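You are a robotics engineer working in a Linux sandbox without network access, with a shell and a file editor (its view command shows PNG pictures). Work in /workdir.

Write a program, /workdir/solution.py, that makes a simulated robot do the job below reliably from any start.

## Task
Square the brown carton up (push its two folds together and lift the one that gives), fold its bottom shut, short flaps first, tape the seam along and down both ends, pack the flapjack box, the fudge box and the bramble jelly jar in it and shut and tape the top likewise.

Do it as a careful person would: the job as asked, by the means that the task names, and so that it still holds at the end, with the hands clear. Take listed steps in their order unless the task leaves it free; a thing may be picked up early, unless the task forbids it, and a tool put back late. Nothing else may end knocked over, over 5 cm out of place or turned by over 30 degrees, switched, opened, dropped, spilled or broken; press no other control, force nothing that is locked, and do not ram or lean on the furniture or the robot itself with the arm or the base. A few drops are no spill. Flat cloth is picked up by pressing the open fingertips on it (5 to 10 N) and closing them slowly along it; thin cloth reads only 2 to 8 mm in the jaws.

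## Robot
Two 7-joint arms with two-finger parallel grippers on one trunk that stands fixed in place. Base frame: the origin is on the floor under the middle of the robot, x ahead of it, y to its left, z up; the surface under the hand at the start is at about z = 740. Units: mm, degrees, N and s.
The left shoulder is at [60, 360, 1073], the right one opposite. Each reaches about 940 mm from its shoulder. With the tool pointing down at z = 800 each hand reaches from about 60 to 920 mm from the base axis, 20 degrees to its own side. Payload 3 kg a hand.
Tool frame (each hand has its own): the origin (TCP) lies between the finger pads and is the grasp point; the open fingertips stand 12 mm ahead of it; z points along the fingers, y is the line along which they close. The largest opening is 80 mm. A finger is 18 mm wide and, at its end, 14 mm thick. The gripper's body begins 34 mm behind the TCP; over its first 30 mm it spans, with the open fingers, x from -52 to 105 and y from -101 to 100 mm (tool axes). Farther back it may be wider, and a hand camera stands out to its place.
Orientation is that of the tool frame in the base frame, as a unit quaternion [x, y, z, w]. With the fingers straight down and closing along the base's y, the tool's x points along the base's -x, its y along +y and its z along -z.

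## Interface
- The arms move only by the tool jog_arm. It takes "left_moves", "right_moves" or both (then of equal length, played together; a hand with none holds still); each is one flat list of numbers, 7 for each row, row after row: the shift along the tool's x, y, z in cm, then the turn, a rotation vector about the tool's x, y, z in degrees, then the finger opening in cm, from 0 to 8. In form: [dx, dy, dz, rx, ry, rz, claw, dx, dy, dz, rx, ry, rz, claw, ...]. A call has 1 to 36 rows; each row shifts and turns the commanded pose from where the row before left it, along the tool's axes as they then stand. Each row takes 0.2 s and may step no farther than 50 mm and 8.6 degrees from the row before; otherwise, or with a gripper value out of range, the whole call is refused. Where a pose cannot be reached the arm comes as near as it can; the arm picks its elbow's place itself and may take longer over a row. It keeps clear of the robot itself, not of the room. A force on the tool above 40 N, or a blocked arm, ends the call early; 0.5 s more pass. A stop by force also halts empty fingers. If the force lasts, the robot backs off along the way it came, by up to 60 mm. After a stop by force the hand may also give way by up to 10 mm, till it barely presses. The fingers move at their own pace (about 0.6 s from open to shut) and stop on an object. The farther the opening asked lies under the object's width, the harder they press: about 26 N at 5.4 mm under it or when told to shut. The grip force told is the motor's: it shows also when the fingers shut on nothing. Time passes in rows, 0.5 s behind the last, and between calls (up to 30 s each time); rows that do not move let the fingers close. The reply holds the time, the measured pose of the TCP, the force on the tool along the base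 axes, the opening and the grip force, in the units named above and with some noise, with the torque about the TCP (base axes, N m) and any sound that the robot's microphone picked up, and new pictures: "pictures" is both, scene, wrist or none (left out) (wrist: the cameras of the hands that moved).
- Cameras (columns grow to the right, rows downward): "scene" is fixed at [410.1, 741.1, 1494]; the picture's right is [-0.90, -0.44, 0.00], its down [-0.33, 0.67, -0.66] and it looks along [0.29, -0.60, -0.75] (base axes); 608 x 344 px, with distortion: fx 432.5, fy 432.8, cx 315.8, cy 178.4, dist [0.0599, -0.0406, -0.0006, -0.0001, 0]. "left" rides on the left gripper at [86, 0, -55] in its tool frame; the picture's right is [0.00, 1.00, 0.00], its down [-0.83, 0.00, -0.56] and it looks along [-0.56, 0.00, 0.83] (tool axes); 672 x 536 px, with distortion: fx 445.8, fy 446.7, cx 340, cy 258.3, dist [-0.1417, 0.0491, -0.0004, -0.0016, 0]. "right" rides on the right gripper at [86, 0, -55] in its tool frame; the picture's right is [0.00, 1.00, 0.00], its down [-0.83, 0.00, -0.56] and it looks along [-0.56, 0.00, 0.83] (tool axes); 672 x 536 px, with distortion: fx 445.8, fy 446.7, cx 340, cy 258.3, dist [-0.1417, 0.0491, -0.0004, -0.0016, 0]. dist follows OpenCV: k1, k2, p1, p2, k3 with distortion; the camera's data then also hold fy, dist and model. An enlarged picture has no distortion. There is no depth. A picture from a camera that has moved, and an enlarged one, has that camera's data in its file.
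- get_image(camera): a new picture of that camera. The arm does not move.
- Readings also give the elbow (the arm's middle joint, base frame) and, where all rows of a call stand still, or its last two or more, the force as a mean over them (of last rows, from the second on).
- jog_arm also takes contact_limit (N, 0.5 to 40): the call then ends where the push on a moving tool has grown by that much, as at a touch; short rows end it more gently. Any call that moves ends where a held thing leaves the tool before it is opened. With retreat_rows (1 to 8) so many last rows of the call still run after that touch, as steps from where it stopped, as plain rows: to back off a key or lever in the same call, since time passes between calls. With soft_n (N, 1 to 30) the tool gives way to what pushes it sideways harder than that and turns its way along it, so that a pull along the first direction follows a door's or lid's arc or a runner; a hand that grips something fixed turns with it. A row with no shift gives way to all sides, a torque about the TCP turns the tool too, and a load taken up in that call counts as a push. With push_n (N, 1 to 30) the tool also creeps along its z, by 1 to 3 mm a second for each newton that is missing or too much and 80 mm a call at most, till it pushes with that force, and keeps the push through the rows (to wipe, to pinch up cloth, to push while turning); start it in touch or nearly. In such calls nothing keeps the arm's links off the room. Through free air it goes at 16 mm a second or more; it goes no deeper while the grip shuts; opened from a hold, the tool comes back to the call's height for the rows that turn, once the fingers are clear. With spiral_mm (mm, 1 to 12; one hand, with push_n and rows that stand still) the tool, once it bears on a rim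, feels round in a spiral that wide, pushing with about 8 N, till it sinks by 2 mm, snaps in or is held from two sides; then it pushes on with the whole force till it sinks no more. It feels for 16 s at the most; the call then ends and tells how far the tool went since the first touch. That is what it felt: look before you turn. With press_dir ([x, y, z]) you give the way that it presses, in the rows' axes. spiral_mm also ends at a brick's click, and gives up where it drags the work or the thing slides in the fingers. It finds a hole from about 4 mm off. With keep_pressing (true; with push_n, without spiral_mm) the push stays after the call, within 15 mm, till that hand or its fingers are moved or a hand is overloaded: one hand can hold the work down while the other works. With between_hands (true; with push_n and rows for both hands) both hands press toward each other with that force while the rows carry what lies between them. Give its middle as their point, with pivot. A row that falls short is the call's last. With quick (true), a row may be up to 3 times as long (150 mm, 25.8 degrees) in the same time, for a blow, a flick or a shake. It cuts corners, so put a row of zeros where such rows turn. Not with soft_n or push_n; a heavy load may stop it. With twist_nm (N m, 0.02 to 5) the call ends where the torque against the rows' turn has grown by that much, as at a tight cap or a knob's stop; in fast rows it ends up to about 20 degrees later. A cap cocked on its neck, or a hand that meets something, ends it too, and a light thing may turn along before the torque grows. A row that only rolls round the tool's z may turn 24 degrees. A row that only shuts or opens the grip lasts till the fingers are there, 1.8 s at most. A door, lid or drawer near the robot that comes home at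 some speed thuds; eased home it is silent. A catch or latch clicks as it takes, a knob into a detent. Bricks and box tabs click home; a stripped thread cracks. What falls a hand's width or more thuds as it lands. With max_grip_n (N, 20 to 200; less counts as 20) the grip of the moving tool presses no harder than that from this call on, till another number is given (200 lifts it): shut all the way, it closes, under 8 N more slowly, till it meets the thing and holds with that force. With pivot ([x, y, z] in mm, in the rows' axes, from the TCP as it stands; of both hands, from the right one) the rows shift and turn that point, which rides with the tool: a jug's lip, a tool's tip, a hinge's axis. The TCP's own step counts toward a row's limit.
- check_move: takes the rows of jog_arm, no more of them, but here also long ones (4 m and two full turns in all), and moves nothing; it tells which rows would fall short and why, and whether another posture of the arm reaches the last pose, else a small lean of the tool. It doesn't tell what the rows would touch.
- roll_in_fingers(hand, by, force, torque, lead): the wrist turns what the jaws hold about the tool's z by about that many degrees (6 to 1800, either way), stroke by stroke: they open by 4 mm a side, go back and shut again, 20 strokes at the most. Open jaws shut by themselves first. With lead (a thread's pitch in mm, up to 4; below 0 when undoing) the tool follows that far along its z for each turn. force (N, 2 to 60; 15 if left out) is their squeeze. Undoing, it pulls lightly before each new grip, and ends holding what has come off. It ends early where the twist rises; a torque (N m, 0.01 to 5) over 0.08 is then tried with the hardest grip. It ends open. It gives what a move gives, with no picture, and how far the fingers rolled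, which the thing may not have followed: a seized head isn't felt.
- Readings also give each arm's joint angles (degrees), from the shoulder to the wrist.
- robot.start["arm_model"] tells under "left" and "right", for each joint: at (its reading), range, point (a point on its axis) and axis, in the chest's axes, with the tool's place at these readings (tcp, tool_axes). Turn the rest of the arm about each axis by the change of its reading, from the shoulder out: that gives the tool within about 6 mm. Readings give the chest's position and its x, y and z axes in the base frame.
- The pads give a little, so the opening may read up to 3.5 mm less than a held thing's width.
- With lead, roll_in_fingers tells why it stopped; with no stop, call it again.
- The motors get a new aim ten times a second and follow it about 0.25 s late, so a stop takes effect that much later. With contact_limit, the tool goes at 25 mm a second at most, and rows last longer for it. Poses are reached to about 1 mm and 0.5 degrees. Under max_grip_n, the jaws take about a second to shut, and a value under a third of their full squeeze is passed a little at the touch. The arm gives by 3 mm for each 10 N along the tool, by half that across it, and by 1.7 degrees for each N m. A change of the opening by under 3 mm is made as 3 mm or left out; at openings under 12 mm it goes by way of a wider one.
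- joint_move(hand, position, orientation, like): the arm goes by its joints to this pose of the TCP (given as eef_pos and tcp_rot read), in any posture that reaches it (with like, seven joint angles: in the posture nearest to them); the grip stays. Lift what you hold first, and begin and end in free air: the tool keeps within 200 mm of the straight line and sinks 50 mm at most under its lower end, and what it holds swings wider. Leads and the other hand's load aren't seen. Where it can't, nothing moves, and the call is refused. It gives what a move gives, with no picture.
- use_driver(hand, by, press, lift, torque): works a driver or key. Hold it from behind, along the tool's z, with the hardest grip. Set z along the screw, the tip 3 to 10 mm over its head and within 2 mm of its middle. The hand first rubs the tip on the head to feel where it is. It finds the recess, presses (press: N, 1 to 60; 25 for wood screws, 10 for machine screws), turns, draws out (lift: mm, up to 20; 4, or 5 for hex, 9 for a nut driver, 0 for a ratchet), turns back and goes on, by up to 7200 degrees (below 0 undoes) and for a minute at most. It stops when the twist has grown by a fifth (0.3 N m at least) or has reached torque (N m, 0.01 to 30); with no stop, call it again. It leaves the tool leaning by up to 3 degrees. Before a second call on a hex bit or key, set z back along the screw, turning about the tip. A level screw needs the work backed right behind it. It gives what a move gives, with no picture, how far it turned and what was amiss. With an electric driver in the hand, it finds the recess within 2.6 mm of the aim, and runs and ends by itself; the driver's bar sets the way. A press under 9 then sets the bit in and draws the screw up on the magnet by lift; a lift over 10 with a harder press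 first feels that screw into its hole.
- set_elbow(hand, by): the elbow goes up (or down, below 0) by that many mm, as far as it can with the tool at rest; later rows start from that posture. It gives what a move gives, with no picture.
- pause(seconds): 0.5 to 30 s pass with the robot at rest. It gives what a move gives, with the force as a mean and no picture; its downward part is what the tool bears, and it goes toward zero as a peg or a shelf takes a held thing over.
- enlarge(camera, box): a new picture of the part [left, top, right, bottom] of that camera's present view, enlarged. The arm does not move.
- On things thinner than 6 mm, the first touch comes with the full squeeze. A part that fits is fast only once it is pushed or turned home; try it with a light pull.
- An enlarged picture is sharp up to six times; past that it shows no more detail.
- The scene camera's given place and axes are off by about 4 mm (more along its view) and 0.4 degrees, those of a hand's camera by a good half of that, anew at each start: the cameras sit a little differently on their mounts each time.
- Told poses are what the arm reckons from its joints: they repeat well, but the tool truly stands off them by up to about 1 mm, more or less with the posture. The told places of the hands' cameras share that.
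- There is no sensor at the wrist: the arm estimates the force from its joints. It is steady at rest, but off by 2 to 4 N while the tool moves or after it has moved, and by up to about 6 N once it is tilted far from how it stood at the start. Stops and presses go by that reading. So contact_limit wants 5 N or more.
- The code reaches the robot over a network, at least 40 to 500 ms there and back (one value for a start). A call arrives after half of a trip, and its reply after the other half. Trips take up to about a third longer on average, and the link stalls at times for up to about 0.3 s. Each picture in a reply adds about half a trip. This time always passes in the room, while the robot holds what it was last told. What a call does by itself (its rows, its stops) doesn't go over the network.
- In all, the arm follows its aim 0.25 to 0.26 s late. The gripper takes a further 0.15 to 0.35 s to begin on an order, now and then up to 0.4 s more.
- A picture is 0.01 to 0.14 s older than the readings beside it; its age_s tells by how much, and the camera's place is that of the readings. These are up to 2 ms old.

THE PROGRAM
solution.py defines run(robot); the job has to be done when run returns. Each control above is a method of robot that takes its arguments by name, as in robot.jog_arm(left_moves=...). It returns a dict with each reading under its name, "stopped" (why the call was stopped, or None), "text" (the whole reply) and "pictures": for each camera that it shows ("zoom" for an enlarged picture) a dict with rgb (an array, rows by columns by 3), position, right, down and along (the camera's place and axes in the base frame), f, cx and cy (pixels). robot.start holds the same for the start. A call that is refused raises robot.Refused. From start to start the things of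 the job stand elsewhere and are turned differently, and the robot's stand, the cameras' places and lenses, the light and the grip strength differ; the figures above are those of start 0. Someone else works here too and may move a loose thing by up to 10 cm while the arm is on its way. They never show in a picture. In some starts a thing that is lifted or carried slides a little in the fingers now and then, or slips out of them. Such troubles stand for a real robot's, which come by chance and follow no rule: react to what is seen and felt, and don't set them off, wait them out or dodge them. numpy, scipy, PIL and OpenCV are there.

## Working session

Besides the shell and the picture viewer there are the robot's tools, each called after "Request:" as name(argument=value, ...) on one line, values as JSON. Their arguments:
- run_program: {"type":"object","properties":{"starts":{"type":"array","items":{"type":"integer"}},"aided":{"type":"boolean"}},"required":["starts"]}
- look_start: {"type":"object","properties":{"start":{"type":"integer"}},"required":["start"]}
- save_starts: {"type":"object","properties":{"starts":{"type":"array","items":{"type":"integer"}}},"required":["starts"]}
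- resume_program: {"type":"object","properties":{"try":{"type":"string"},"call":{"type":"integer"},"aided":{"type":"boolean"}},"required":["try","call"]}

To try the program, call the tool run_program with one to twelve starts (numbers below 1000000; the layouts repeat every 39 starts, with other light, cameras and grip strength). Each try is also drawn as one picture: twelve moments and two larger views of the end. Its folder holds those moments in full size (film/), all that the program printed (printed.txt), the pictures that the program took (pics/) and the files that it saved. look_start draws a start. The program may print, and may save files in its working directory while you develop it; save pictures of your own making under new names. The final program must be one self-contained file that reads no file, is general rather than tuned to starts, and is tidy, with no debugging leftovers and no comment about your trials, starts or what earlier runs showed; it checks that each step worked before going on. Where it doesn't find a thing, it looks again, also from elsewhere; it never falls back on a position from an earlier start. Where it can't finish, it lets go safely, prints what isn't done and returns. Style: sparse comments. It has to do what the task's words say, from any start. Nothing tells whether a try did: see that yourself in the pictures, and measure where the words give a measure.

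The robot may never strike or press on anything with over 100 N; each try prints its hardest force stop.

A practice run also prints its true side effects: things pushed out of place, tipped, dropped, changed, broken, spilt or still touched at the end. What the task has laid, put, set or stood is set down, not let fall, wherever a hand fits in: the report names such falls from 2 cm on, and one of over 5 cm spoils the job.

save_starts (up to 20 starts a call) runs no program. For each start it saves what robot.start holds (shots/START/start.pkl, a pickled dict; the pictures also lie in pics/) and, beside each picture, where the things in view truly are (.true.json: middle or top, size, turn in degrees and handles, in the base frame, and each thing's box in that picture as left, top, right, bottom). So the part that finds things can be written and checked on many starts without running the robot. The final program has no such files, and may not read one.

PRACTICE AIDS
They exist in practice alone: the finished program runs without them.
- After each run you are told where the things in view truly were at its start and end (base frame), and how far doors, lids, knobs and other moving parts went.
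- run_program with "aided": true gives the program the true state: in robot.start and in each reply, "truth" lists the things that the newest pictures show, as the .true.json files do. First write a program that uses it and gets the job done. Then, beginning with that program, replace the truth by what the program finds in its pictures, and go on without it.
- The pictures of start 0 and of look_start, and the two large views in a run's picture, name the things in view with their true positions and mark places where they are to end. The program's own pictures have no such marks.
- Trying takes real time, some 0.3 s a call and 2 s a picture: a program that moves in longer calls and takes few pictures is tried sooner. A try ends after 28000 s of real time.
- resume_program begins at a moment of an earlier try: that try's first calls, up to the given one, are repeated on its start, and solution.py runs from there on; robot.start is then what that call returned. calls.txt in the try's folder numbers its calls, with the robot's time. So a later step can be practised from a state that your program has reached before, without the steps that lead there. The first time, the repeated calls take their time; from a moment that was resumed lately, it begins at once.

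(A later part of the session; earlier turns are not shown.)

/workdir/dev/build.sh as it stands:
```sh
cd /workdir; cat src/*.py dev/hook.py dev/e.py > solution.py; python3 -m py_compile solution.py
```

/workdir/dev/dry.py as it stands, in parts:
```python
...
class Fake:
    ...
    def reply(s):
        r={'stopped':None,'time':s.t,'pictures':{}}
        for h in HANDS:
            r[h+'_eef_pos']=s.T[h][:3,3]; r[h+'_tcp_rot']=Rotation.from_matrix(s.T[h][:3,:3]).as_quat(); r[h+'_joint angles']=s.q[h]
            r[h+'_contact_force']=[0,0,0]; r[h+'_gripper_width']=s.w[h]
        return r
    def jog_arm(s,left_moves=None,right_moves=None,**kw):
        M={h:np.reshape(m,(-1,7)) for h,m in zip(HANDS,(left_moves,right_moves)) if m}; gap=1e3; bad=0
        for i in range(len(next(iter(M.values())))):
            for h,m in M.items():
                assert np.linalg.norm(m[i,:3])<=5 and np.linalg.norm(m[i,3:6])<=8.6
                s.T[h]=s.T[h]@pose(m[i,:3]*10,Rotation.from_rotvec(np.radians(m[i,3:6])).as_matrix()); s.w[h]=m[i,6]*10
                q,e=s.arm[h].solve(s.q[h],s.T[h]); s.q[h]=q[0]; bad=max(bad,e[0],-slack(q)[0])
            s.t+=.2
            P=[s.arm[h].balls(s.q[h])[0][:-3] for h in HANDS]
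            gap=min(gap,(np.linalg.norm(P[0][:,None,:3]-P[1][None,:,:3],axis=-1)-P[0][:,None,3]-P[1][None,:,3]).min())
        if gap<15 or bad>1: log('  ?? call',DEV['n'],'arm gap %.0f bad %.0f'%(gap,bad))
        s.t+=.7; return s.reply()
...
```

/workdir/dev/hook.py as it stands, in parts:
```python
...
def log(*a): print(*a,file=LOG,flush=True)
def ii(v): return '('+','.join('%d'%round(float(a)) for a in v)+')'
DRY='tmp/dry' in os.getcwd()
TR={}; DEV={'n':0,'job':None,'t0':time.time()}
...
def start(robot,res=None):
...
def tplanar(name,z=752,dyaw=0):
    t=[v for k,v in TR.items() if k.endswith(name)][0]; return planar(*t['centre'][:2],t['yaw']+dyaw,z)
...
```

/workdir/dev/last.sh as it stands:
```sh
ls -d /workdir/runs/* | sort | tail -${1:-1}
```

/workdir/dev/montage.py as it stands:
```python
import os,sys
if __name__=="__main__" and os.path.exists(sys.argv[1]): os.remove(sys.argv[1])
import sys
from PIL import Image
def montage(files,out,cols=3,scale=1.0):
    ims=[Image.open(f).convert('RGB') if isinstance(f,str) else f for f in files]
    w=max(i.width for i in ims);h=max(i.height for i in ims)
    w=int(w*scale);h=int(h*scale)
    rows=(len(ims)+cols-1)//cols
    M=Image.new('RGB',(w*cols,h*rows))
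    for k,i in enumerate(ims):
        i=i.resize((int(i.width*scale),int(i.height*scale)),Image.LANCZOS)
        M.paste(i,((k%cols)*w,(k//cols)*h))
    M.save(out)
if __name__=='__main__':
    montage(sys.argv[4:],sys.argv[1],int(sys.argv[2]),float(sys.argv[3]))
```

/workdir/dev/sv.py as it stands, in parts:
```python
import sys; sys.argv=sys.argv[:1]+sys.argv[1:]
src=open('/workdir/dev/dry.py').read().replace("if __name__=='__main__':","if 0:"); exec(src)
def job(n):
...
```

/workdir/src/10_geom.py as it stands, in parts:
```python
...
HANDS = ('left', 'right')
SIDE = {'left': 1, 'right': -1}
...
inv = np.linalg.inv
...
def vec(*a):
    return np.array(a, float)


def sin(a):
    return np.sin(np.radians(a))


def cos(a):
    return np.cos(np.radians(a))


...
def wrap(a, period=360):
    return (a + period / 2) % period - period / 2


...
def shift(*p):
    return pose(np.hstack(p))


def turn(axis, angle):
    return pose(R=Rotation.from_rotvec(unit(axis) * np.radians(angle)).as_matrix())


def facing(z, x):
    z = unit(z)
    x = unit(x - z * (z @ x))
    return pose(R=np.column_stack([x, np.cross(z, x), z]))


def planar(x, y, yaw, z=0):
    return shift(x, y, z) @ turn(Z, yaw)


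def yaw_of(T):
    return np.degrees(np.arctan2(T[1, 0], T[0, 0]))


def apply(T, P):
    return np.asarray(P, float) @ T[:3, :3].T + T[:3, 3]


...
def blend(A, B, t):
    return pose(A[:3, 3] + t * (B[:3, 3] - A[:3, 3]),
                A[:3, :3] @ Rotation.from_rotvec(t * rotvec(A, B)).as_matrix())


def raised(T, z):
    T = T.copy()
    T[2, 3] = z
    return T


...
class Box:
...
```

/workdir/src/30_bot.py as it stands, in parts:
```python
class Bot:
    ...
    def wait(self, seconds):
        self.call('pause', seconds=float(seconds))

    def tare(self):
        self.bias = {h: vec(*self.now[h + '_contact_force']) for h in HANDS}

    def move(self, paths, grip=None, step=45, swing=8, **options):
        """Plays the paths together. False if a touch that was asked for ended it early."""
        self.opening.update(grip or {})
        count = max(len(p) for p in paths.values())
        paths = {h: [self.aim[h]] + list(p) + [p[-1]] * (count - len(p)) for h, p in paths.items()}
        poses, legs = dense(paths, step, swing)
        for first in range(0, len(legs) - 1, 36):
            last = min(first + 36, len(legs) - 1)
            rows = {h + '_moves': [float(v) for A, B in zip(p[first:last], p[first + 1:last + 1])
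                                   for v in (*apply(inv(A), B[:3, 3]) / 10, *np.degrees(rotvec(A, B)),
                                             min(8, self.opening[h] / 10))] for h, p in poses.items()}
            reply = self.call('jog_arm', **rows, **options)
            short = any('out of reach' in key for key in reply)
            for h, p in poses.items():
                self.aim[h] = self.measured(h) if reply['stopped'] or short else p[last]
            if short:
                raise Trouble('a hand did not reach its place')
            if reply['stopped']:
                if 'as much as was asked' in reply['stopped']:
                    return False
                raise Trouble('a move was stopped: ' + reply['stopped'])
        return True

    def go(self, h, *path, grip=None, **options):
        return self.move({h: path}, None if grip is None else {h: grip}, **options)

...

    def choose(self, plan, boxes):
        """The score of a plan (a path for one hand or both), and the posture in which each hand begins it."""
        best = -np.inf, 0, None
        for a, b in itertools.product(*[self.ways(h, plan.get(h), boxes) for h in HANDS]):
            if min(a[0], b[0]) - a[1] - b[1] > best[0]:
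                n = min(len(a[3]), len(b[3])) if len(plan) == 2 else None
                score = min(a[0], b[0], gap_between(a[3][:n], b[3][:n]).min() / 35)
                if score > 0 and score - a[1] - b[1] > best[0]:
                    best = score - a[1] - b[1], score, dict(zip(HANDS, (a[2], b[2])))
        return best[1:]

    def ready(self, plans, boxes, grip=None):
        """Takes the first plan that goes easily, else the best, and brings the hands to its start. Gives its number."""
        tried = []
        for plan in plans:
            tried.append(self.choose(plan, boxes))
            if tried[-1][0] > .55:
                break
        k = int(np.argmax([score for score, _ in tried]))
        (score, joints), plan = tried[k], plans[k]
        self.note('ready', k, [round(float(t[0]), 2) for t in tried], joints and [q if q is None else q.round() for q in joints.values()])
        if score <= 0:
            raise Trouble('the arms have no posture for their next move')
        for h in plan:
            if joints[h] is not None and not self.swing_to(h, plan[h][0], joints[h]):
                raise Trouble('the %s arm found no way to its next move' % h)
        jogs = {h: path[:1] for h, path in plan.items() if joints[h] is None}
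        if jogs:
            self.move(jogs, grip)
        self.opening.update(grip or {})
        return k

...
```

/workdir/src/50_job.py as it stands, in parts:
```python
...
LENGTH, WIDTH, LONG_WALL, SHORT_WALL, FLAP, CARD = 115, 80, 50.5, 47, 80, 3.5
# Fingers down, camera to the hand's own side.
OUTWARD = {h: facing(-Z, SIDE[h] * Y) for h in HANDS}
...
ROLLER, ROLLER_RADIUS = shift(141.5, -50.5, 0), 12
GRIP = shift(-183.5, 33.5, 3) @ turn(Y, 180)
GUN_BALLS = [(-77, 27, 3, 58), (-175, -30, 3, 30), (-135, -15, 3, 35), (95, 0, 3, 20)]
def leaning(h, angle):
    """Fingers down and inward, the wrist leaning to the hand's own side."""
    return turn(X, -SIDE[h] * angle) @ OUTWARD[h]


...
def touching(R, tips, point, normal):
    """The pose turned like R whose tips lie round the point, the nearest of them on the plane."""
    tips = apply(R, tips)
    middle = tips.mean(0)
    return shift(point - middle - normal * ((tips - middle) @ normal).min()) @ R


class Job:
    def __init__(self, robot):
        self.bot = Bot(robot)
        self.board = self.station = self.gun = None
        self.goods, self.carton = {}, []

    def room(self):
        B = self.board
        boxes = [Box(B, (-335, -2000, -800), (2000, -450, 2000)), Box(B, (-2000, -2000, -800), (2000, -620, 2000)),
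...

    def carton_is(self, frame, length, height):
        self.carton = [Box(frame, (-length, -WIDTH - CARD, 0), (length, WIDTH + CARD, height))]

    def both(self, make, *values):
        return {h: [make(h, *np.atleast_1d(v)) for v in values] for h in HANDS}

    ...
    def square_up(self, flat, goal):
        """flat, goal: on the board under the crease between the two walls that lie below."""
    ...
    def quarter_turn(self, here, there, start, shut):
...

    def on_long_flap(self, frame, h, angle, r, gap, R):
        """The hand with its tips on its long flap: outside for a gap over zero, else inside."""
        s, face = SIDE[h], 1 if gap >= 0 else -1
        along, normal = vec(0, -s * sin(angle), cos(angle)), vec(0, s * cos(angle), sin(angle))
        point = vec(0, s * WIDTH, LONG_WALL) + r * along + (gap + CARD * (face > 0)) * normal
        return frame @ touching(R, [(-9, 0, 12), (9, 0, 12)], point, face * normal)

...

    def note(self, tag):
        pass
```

```bash
cd /workdir && D=$(sh dev/last.sh); cut -c1-100 $D/log.txt; python3 dev/montage.py tmp/m.png 1 1 $(ls $D/pics/*left.png | tail -1)
```

```text
  ! 81 jog_arm  {'heard': 'rip'}
81 248s in -129 l e(0,0,4) F(0,-1,-3) r e(-1,0,1) F(-4,-2,1) | br(-18,92,131) ba(-22,-72,131) 180.0 
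      gun (-43,17,4) T [0.13, 0.29, -0.42] 21.8
82 248s in -128 l e(0,0,4) F(1,-1,-3) r e(-2,0,0) F(-5,-2,1) | br(-17,92,131) ba(-22,-72,131) 180.0 
      gun (-43,17,4) T [-0.02, 0.64, -0.3] 21.8
83 249s in -127 l e(0,0,4) F(1,-1,-3) r e(-3,0,0) F(-6,-2,1) | br(-17,92,131) ba(-22,-72,131) -180.0
      gun (-43,17,3) T [-0.01, 0.63, -0.32] 21.8
84 250s in -126 l e(1,0,4) F(2,-2,-4) r e(-2,1,0) F(-7,-1,1) | br(-17,92,131) ba(-22,-72,131) -180.0
      gun (-43,17,3) T [-0.19, 0.57, -0.33] 22.1
  ! 85 jog_arm  {'heard': 'rip'}
85 251s down 30 l e(1,0,4) F(2,-2,-4) r e(-2,0,0) F(-6,0,2) | br(-17,92,131) ba(-22,-72,131) -180.0 
      gun (-43,17,4) T [-0.17, 0.52, -0.24] 22.1
86 252s down 20 l e(1,0,4) F(2,-2,-4) r e(-2,0,0) F(-6,0,2) | br(-17,92,131) ba(-22,-72,131) -180.0 
      gun (-43,17,4) T [-0.16, 0.7, -0.31] 22.1
  ! 87 jog_arm  {'heard': 'rip'}
87 254s down 10 l e(1,0,4) F(3,-2,-4) r e(-2,0,0) F(-6,0,2) | br(-17,92,131) ba(-22,-72,131) -180.0 
      gun (-43,17,4) T [-0.09, 0.37, -0.31] 22.1
88 255s down 0 l e(1,0,4) F(3,-2,-4) r e(-2,0,0) F(-4,0,1) | br(-17,92,131) ba(-22,-72,131) -180.0 9
      gun (-43,17,4) T [-0.14, 0.55, -0.25] 22.1
89 257s t 55 l e(1,0,4) F(2,-1,-4) r e(-1,0,0) F(-1,-1,-1) | br(-17,92,131) ba(-22,-72,131) -180.0 9
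      gun (-43,17,4) T [0.08, 0.28, -0.16] 22.1
90 258s t 48 l e(1,0,4) F(2,-1,-4) r e(0,0,1) F(-2,0,0) | br(-17,92,131) ba(-22,-72,131) -180.0 90 b
      gun (-43,17,4) T [-0.01, 0.5, -0.21] 22.1
  ! 91 jog_arm  {'heard': 'snap'}
91 259s t 43 l e(1,0,4) F(2,-1,-4) r e(-1,0,1) F(-1,1,0) | br(-17,92,131) ba(-22,-72,131) -180.0 90 
      gun (-43,17,3) T [0.16, 0.51, -0.09] 22.1
92 260s t 39 l e(1,0,4) F(3,-1,-4) r e(-2,0,1) F(-5,-1,2) | br(-17,92,131) ba(-22,-72,131) -180.0 90
      gun (-43,17,3) T [-0.08, 0.64, -0.31] 22.1
93 262s off l e(1,0,4) F(2,-1,-4) r e(0,0,0) F(0,-1,2) | br(-17,92,131) ba(-22,-72,131) -180.0 90 bb
      gun (-43,17,3) T [-0.03, -0.07, -0.19] 22.1
    ready 0 [0.37] [None, array([ 30.,   2., -26., 123.,   1.,  55.,  -0.])]
100 275s gun back l e(0,0,-1) F(-2,-2,-15) r e(0,0,0) F(2,-1,4) | br(-18,95,131) ba(-22,-72,131) -18
    ready 0 [1.0] [None, None]
  ! 102 get_image  {'taken': ''}
end call 102 real 174 s
```

View /workdir/tmp/m.png

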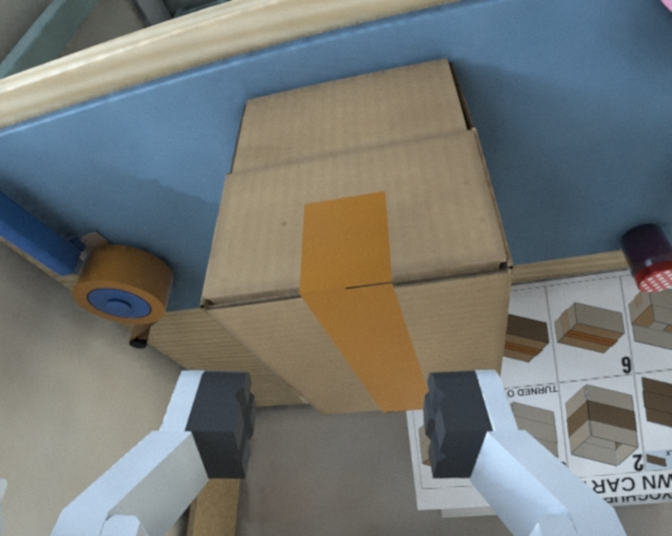

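```bash
cd /workdir
python3 - <<'E'
s=open('src/50_job.py').read()
a=s.index("    def on_long_flap"); b=s.index("    def note(self, tag)")
s=s[:a]+'''    def slide(self, here, there, inside):
        """Turns the carton on the board between fingers laid along its long walls."""
        bot = self.bot

        def hold(h, t, gap, up=0):
            y = WIDTH - 9 - gap if inside else WIDTH + CARD + 9 + gap
            return blend(here, there, t) @ shift(0, SIDE[h] * y, LONG_WALL + up) @ OUTWARD[h]

        gap, up = (8, 120) if inside else (20, 90)
        plan = self.both(hold, (0, gap, up), (0, gap), *[(t, -3) for t in np.linspace(0, 1, 6)], (1, 6), (1, 6, up))
        bot.ready([plan], self.room(), dict.fromkeys(HANDS, 80))
        bot.move({h: p[1:2] for h, p in plan.items()}, dict.fromkeys(HANDS, 80), step=25)
        bot.move({h: p[2:-1] for h, p in plan.items()}, step=8, swing=4)
        bot.move({h: p[-1:] for h, p in plan.items()})
        self.note('slid')

    def spread_long_flaps(self, frame):
        bot = self.bot

        def press(h, angle, gap=0, lift=0):
            return shift(0, 0, lift) @ on_flap(frame, h, -angle, 58, gap, 18, inside=True)

        plan = self.both(press, (0, 14, 110), (0, 14), *range(0, 106, 15))
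        bot.ready([plan], self.room(), dict.fromkeys(HANDS, 60))
        bot.move({h: p[1:2] for h, p in plan.items()}, dict.fromkeys(HANDS, 60), step=25)
        bot.move({h: p[2:] for h, p in plan.items()}, step=12)
        bot.wait(3)
        bot.move(self.both(press, 80, 60, 40, (30, 10, 90)), step=25)
        self.note('spread')

    def fold_short_flaps(self, frame, beyond):
        """Each flap is bent past shut and held, so that it stays down."""
        bot = self.bot

        def press(h, angle, gap=0, lift=0):
            r = np.interp(angle, [0, 45, 90, 135], [60, 52, 40, 36])
            return shift(0, 0, lift) @ on_flap(frame @ turn(Z, 90), h, angle, r, gap, 0, LENGTH, SHORT_WALL)

        plan = self.both(press, (0, 14, 90), (0, 14), *np.linspace(0, beyond, 14))
        bot.ready([plan], self.room(), dict.fromkeys(HANDS, 40))
        bot.move({h: p[1:2] for h, p in plan.items()}, dict.fromkeys(HANDS, 40), step=20)
        bot.move({h: p[2:] for h, p in plan.items()}, step=12)
        self.note('short')
        bot.wait(8)
        bot.move(self.both(press, *np.linspace(beyond, 55, 5), (55, 10, 110)), step=25)
        self.note('rest')

    def fold_long_flaps(self, frame, pin):
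        """With pin, the left fingers keep the short flaps down till the first long flap is over them."""
        bot = self.bot

        def press(h, angle, gap=0, lift=0):
            lean = np.interp(angle, [-20, 0, 30, 60], [-8, 0, 28, 42])
            if angle > 0:
                return shift(0, 0, lift) @ on_flap(frame, h, angle, 56, gap, lean)
            # A push under a splayed flap would lift the carton, so the fingers' sides take its edge.
            edge = vec(0, SIDE[h] * (WIDTH + gap - FLAP * sin(angle) + CARD * cos(angle)), LONG_WALL + FLAP * cos(angle) + lift)
            return frame @ shift(edge) @ leaning(h, lean) @ shift(9, 0, np.interp(angle, [-70, 0], [1, 9]))

        plan = self.both(press, (-75, 12, 130), (-75, 12), *range(-75, 76, 15), 92)
        back = self.both(press, 75, 60, 45, (30, 8), (30, 70, 70))
        pins = [frame @ shift(0, 60, SHORT_WALL + CARD + 12 + z) @ OUTWARD['left'] for z in (110, 50, -2)]
        turns = [['right'], ['left']] if pin else [HANDS]
        if pin:
            bot.ready([{'left': pins, 'right': plan['right']}], self.room(), {'left': 80, 'right': 60})
            bot.go('left', *pins[1:], grip=80, step=15)
            self.note('pinned')
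        for hands in turns:
            if pin and 'left' in hands:
                bot.go('left', pins[1], shift(0, 0, 30) @ pins[0])
            if not pin or 'left' in hands:
                bot.ready([{h: plan[h] + back[h] for h in hands}], self.room(), dict.fromkeys(hands, 60))
            bot.move({h: plan[h][1:3] for h in hands}, dict.fromkeys(hands, 60), step=30)
            bot.move({h: plan[h][3:] for h in hands}, step=12)
            self.note('long')
        bot.wait(3)
        bot.move(back, step=25)
        self.note('rest')

    def take_gun(self):
        bot = self.bot
        grip = self.gun @ ROLLER @ GRIP
        path = [shift(0, 0, z) @ grip for z in (200, 40, 0)]
        bot.ready([{'right': path}], self.room(), {'right': 45})
        bot.go('right', *path[1:], grip=45, step=25)
        bot.go('right', grip, grip=0)
        bot.wait(1)
        bot.go('right', path[1], shift(0, 0, 260) @ grip, step=25)
        bot.arm['right'].carry(GUN_BALLS)
        self.note('gun %.1f %.1f' % (bot.width('right'), bot.now['right_grasp_force']))

    def return_gun(self):
        bot = self.bot
        grip = self.gun @ ROLLER @ GRIP
        path = [shift(0, 0, z) @ grip for z in (260, 25, 0)]
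        bot.ready([{'right': path}], self.room())
        bot.go('right', path[1])
        bot.go('right', path[2], step=8)
        bot.go('right', grip, grip=45)
        bot.wait(.5)
        bot.arm['right'].carry([])
        bot.go('right', path[1], path[0])
        self.note('gun back')

    def tape(self, frame):
        """The strip starts on the far wall and ends on the near one. The left hand keeps the carton down."""
        bot = self.bot
        end, top = LENGTH + CARD + ROLLER_RADIUS, LONG_WALL + CARD + ROLLER_RADIUS

        def roller(*places):
            return [frame @ shift(x, 0, z) @ turn(Y, -tilt) @ facing(-Y, -Z) @ GRIP for x, z, tilt in places]

        def astride(z, y=0):
            return frame @ shift(-65, y, LONG_WALL + CARD + z) @ turn(Y, -25) @ facing(-Z, -X) @ shift(-9, 0, -12)

        def beside(z, y=58):
            return frame @ shift(-10, y, LONG_WALL + CARD + z) @ leaning('left', 40) @ shift(-9, 0, -12)

        come = roller((end + 30, 150, -20), (end + 14, 0, -52))
        press = roller((end - 7, -4, -52))
        rise = roller((end - 7, 44, -52))
        over = roller((end - 6, top - 10, -42), (end - 12, top - 4, -28), (end - 22, top - 4, -20), (45, top - 4, -10))
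        along = roller((0, top - 4, 10), (30 - end, top - 4, 25), (10 - end, top - 4, 38), (-4 - end, top - 3, 50), (-5 - end, 45, 76))
        lean_in = roller((6 - end, 45, 76))
        down = roller((6 - end, -4, 76))
        cut = roller((4 - end, -4, 55), (2 - end, -4, 39))
        leave = roller((-20 - end, 0, 39), (-35 - end, 130, 30))
        hold = [astride(z) for z in (130, 60, -6)]
        step = [astride(45), astride(60, 110), beside(45, 110), beside(15), beside(-6)]
        bot.ready([{'left': hold + step}], self.room(), {'left': 80})
        bot.go('left', hold[1], grip=80)
        bot.go('left', hold[2], step=10)
        self.note('held')
        self.carton_is(frame, 'shut')
        bot.ready([{'right': come + press + rise + over + along + lean_in + down + cut + leave}], self.room(), apart=6)
        bot.go('right', come[1], step=30)
        bot.tare()
        for name, path, pace in (('press', press, 5), ('rise', rise, 8), ('over', over, 8)):
            bot.go('right', *path, step=pace, swing=5)
            self.note(name)
        bot.go('left', *step[:-1], grip=70, step=30)
        bot.go('left', step[-1], step=8)
        for name, path, pace in (('along', along, 10), ('in', lean_in, 4), ('down', down, 8), ('cut', cut, 8)):
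            bot.go('right', *path, step=pace, swing=5)
            self.note(name)
        bot.go('right', *leave, step=25)
        bot.go('left', beside(15), beside(130, 110))
        self.note('taped')

    def carry(self, name, grips, places):
        """Takes a good by the first grip that serves and lets it go at one of the places."""
        bot, high = self.bot, self.board[2, 3] + 260
        plans = [{h: [raised(T, high - 60), shift(0, 0, 50) @ T, T, raised(T, high)]} for h in HANDS for T in grips]
        (h, path), = plans[bot.ready(plans, self.room(), dict.fromkeys(HANDS, 80))].items()
        bot.go(h, *path[1:3], grip=80, step=25)
        bot.go(h, path[2], grip=0)
        bot.wait(1)
        bot.go(h, path[1], path[3], step=25)
        self.note('%s %.1f' % (name, bot.width(h)))
        width = bot.width(h)
        plans = [{h: [raised(p[0], high)] + p} for p in places]
        path = plans[bot.ready(plans, self.room())][h]
        bot.go(h, *path[1:-1], step=25)
        bot.go(h, path[-1], step=8)
        self.note('down')
        bot.go(h, path[-1], grip=width + 14)
        bot.wait(.5)
        bot.go(h, *path[-2::-1], step=25)
        self.note('packed')

    def pack(self, frame):
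        """The boxes go one on the other in the middle, the only place where the hand fits in; the jar stands beside them."""
        level = -LONG_WALL
        for name in ('flapjack box', 'fudge box'):
            height = GOODS[name][2]
            hold = shift(0, 0, height / 2 - 6) @ turn(Y, -20) @ facing(-Z, X)
            good = self.find_good(name)
            places = [[frame @ shift(x, 5 * side, level + height / 2 + z) @ turn(Z, 90 * side) @ hold for x, z in ((0, 25), (-6, 2))]
                      for side in (1, -1)]
            self.carry(name, [good @ turn(Z, a) @ hold for a in (180, 0)], places)
            level += height
        name = 'bramble jelly jar'
        good = self.find_good(name)
        hold = shift(0, 0, GOODS[name][2] / 2 - 5) @ facing(-Z, -X)
        places = [[raised(frame @ shift(x, 0, 0) @ hold, frame[2, 3] + z) for x, z in ((53, 50), (57, 22))]]
        self.carry(name, [shift(good[:3, 3]) @ turn(Z, a) @ hold for a in (0, -45, 45, -90, 90)], places)

    def close(self, frame, packed):
        self.fold_short_flaps(frame, 114 if packed else 160)
        self.fold_long_flaps(frame, packed)
        self.carton_is(frame, 'ajar')
        self.gun = self.find_gun()
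        self.take_gun()
        self.tape(self.find_carton(frame))
        self.return_gun()

    def open_up(self, frame):
        """Splays the long flaps and turns the carton so that both arms reach its ends."""
        self.carton_is(frame, 'open')
        self.spread_long_flaps(frame)
        self.carton_is(frame, 'splayed')
        there = raised(self.bench, frame[2, 3])
        self.slide(frame, there, True)
        self.carton_is(there, 'splayed')
        return self.find_carton(there)

    def do(self):
        self.square_up(self.find_flat(), self.station @ shift(0, WIDTH - 10, 0))
        self.turn_over(90, False)
        frame = self.open_up(self.find_carton(self.station @ shift(0, 0, LONG_WALL + FLAP)))
        self.close(frame, False)
        self.slide(self.find_carton(frame), raised(self.station, frame[2, 3]), False)
        self.turn_over(180, True)
        self.turn_over(270, True)
        frame = self.open_up(self.find_carton(self.station @ shift(0, 0, LONG_WALL + CARD)))
        self.pack(frame)
        self.close(self.find_carton(frame), True)

    def turn_over(self, start, shut):
        here = self.find_carton(self.station)
        self.carton_is(here @ shift(0, 0, LONG_WALL + FLAP), 'lying' if start % 180 else 'shut')
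        self.quarter_turn(here, self.station, start, shut)

'''+s[b:]
a=s.index("    def carton_is"); b=s.index("    def both(self")
s=s[:a]+'''    def carton_is(self, frame, shape):
        x, y, z = {'lying': (131, 84, 107), 'open': (119, 84, 131), 'splayed': (119, 84, 128), 'ajar': (119, 84, 110), 'shut': (119, 84, 54)}[shape]
        self.carton = [Box(frame, (-x, -y, -131), (x, y, z))]
        if shape == 'splayed':
            self.carton.append(Box(frame, (-x, -152, 50), (x, 152, 92)))

'''+s[b:]
s=s.replace('''class Job:''','''def on_flap(frame, h, angle, r, gap, lean, half=WIDTH, wall=LONG_WALL, inside=False):
    """The hand with its tips on the flap of its own side, r from the crease."""
    along, normal = vec(0, -SIDE[h] * sin(angle), cos(angle)), vec(0, SIDE[h] * cos(angle), sin(angle))
    point = vec(0, SIDE[h] * half, wall) + r * along + (-gap if inside else gap + CARD) * normal
    return frame @ touching(leaning(h, lean), [(-9, 0, 12), (9, 0, 12)], point, -normal if inside else normal)


class Job:''',1)
s=s.replace("# Fingers down, camera to","GOODS = {'flapjack box': (115, 50, 40), 'fudge box': (85, 48, 36), 'bramble jelly jar': (52, 52, 63)}\n# Fingers down, camera to",1)
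open('src/50_job.py','w').write(s)
s=open('src/30_bot.py').read()
s=s.replace("def choose(self, plan, boxes):","def choose(self, plan, boxes, apart=None):").replace("n = min(len(a[3]), len(b[3])) if len(plan) == 2 else None","n = apart or (min(len(a[3]), len(b[3])) if len(plan) == 2 else None)")
s=s.replace("def ready(self, plans, boxes, grip=None):","def ready(self, plans, boxes, grip=None, apart=None):").replace("self.choose(plan, boxes))","self.choose(plan, boxes, apart))")
s=s.replace("        jogs = {h: path[:1]","        grip = {h: width for h, width in (grip or {}).items() if h in plan}\n        jogs = {h: path[:1]").replace("self.opening.update(grip or {})\n        return k","self.opening.update(grip)\n        return k")
open('src/30_bot.py','w').write(s)
E
cat >> dev/hook.py <<'E'
# truth in place of vision
def t_flat(j): return tplanar('brown carton',dyaw=90)@shift(0,-115,0)
def t_gun(j): return tplanar('tape gun',z=781)
def t_good(j,name): t=TR[name]; return planar(*t['centre'][:2],t['yaw'],t['centre'][2])
def t_carton(j,exp):
    if DRY: return exp
    f,bk=vec(*TR['brown carton']['centre']),vec(*TR['back wall']['centre'])
    if 'left wall' in TR and 'right wall' in TR and abs(TR['left wall']['centre'][2]-TR['right wall']['centre'][2])<20:
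        d=vec(*TR['left wall']['centre'])-TR['right wall']['centre']; a=np.degrees(np.arctan2(d[1],d[0]))
    else: d=f-bk; a=np.degrees(np.arctan2(d[1],d[0]))+90
    T=planar(*(f+bk)[:2]/2,yaw_of(exp)+wrap(a-yaw_of(exp),180),exp[2,3]); log('    carton off',ii(apply(inv(exp),T[:3,3])),'%.1f'%yaw_of(inv(exp)@T))
    return T
def use_truth(j):
    Job.find_flat,Job.find_gun,Job.find_good,Job.find_carton=t_flat,t_gun,t_good,t_carton
    if j.board is None:
        try: j.board=tplanar('packing board',dyaw=90)
        except IndexError: j.board=planar(*{2:(0,0),3:(0,0)}[DEV['start']%39],0,752)
        B=j.board
        if yaw_of(B)<-20: j.station=B@planar(-40,60,40); j.bench=j.station@turn(Z,-30)
        else: j.station=B@shift(np.clip(615-B[0,3],-70,20),15,0); j.bench=j.station@turn(Z,-40)
E
cat > dev/e.py <<'E'
def experiment(robot):
    j=start(robot); use_truth(j); j.do()
E
sh dev/build.sh; time python3 dev/dry.py 30 | cut -c1-150 | sed 's/ l e(0.*//'
```

```text
    ready 0 [0.67] [None, array([ 53.,  25., -36., 114.,  20.,  47., -85.])]
4 10s lift
5 16s swung
6 17s open
7 20s alone
8 23s over
9 25s over
11 44s rest
    ready 0 [1.0] [None, array([ 44.,   6., -35., 131., 103.,  75., -22.])]
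15 54s squeezed
16 60s turned
17 62s down
    ready 0 [1.0] [array([ -2.,   7.,  24., 107.,  16.,  61., -76.]), array([ 40.,  12., -14., 100.,  22.,  62., -72.])]
24 80s spread
    ready 0 [0.17] [None, None]
  ?? call 25 arm gap 8 bad 0
  ?? call 26 arm gap 8 bad 0
  ?? call 27 arm gap 12 bad 0
  ?? call 28 arm gap 12 bad 0
28 88s slid
    ready 0 [0.09] [None, array([  -1.,   43.,   43.,   63.,  -28.,   84., -103.])]
  ?? call 32 arm gap 4 bad 0
32 100s short
  ?? call 34 arm gap 4 bad 0
34 111s rest
    ready 0 [1.0] [None, array([ 31.,  -2.,   1., 118.,  -3.,  72., -17.])]
38 123s long
40 129s rest
    ready 0 [1.0] [None, array([ 42.,   6., -36., 126.,   4.,  49.,  -1.])]
Traceback (most recent call last):
  File "<string>", line 748, in run
  File "<string>", line 778, in experiment
  File "<string>", line 680, in do
  File "<string>", line 662, in close
  File "<string>", line 559, in take_gun
KeyError: 'right_grasp_force'

end call 45 real 4 s

real	0m4.446s
user	0m4.372s
sys	0m0.111s
```

```bash
cd /workdir && sed -i "s/r\[h+'_gripper_width'\]=s.w\[h\]/r[h+'_gripper_width']=s.w[h]; r[h+'_grasp_force']=0/" dev/dry.py && python3 - <<'E'
s=open('/workdir/dev/dry.py').read()
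s=s.replace("            gap=min(gap,(np.linalg.norm(P[0][:,None,:3]-P[1][None,:,:3],axis=-1)-P[0][:,None,3]-P[1][None,:,3]).min())","            G=np.linalg.norm(P[0][:,None,:3]-P[1][None,:,:3],axis=-1)-P[0][:,None,3]-P[1][None,:,3]\n            if G.min()<gap: gap=G.min(); who=np.unravel_index(G.argmin(),G.shape)")
s=s.replace("'arm gap %.0f bad %.0f'%(gap,bad))","'arm gap %.0f bad %.0f'%(gap,bad),ii(who))")
open('/workdir/dev/dry.py','w').write(s)
E
sh dev/build.sh; time python3 dev/dry.py 30 | cut -c1-150 | sed 's/ l e(0.*//' | tail -n +12
```

```text
17 62s down
    ready 0 [1.0] [array([ -2.,   7.,  24., 107.,  16.,  61., -76.]), array([ 40.,  12., -14., 100.,  22.,  62., -72.])]
24 80s spread
    ready 0 [0.17] [None, None]
  ?? call 25 arm gap 8 bad 0 (25,25)
  ?? call 26 arm gap 8 bad 0 (25,25)
  ?? call 27 arm gap 12 bad 0 (25,25)
  ?? call 28 arm gap 12 bad 0 (25,25)
28 88s slid
    ready 0 [0.09] [None, array([  -1.,   43.,   43.,   63.,  -28.,   84., -103.])]
  ?? call 32 arm gap 4 bad 0 (18,14)
32 100s short
  ?? call 34 arm gap 4 bad 0 (18,14)
34 111s rest
    ready 0 [1.0] [None, array([ 31.,  -2.,   1., 118.,  -3.,  72., -17.])]
38 123s long
40 129s rest
    ready 0 [1.0] [None, array([ 42.,   6., -36., 126.,   4.,  49.,  -1.])]
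45 139s gun 0.0 0.0
    ready 0 [1.0] [None, None]
48 145s held
    ready 0 [0.0] None
Traceback (most recent call last):
  File "<string>", line 748, in run
  File "<string>", line 778, in experiment
  File "<string>", line 680, in do
  File "<string>", line 663, in close
  File "<string>", line 604, in tape
  File "<string>", line 310, in ready
Trouble: the arms have no posture for their next move

end call 48 real 6 s

real	0m6.458s
user	0m6.263s
sys	0m0.147s
```

```bash
cd /workdir && ls -la . src dev
```

```text
.:
total 84
drwxr-xr-x 10 agent agent  4096 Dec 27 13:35 .
drwxr-xr-x 22 root  root   4096 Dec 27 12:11 ..
drwxr-xr-x  2 agent agent  4096 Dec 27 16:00 __pycache__
drwxr-xr-x  2 agent agent  4096 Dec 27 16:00 dev
drwxr-xr-x  2 agent agent  4096 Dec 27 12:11 pics
drwxr-xr-x 56 agent agent  4096 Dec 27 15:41 runs
drwxr-xr-x 41 agent agent  4096 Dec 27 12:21 shots
-rw-r--r--  1 agent agent 36479 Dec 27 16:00 solution.py
drwxr-xr-x  2 agent agent  4096 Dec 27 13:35 src
drwxr-xr-x  3 agent agent  4096 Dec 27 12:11 start0
drwxr-xr-x  3 agent agent  4096 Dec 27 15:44 tmp

dev:
total 72
drwxr-xr-x  2 agent agent 4096 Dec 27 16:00 .
drwxr-xr-x 10 agent agent 4096 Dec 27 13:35 ..
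-rw-r--r--  1 agent agent   96 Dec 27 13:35 build.sh
-rw-r--r--  1 agent agent 2537 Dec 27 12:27 cam.py
-rw-r--r--  1 agent agent 2600 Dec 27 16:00 dry.py
-rw-r--r--  1 agent agent   64 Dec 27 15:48 e.py
-rw-r--r--  1 agent agent 1156 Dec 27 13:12 e1.py
-rw-r--r--  1 agent agent 4532 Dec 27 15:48 hook.py
-rw-r--r--  1 agent agent 2049 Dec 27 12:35 kin.py
-rw-r--r--  1 agent agent   45 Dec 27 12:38 last.sh
-rw-r--r--  1 agent agent 1906 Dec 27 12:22 lib0.py
-rw-r--r--  1 agent agent 6145 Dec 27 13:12 lib1.py
-rw-r--r--  1 agent agent  682 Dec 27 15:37 montage.py
-rw-r--r--  1 agent agent 5159 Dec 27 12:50 plan.py
-rw-r--r--  1 agent agent 1121 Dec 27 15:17 sv.py

src:
total 48
drwxr-xr-x  2 agent agent  4096 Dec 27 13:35 .
drwxr-xr-x 10 agent agent  4096 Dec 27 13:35 ..
-rw-r--r--  1 agent agent  2677 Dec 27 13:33 10_geom.py
-rw-r--r--  1 agent agent  4851 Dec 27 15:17 20_arm.py
-rw-r--r--  1 agent agent  5986 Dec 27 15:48 30_bot.py
-rw-r--r--  1 agent agent 18369 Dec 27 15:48 50_job.py
```

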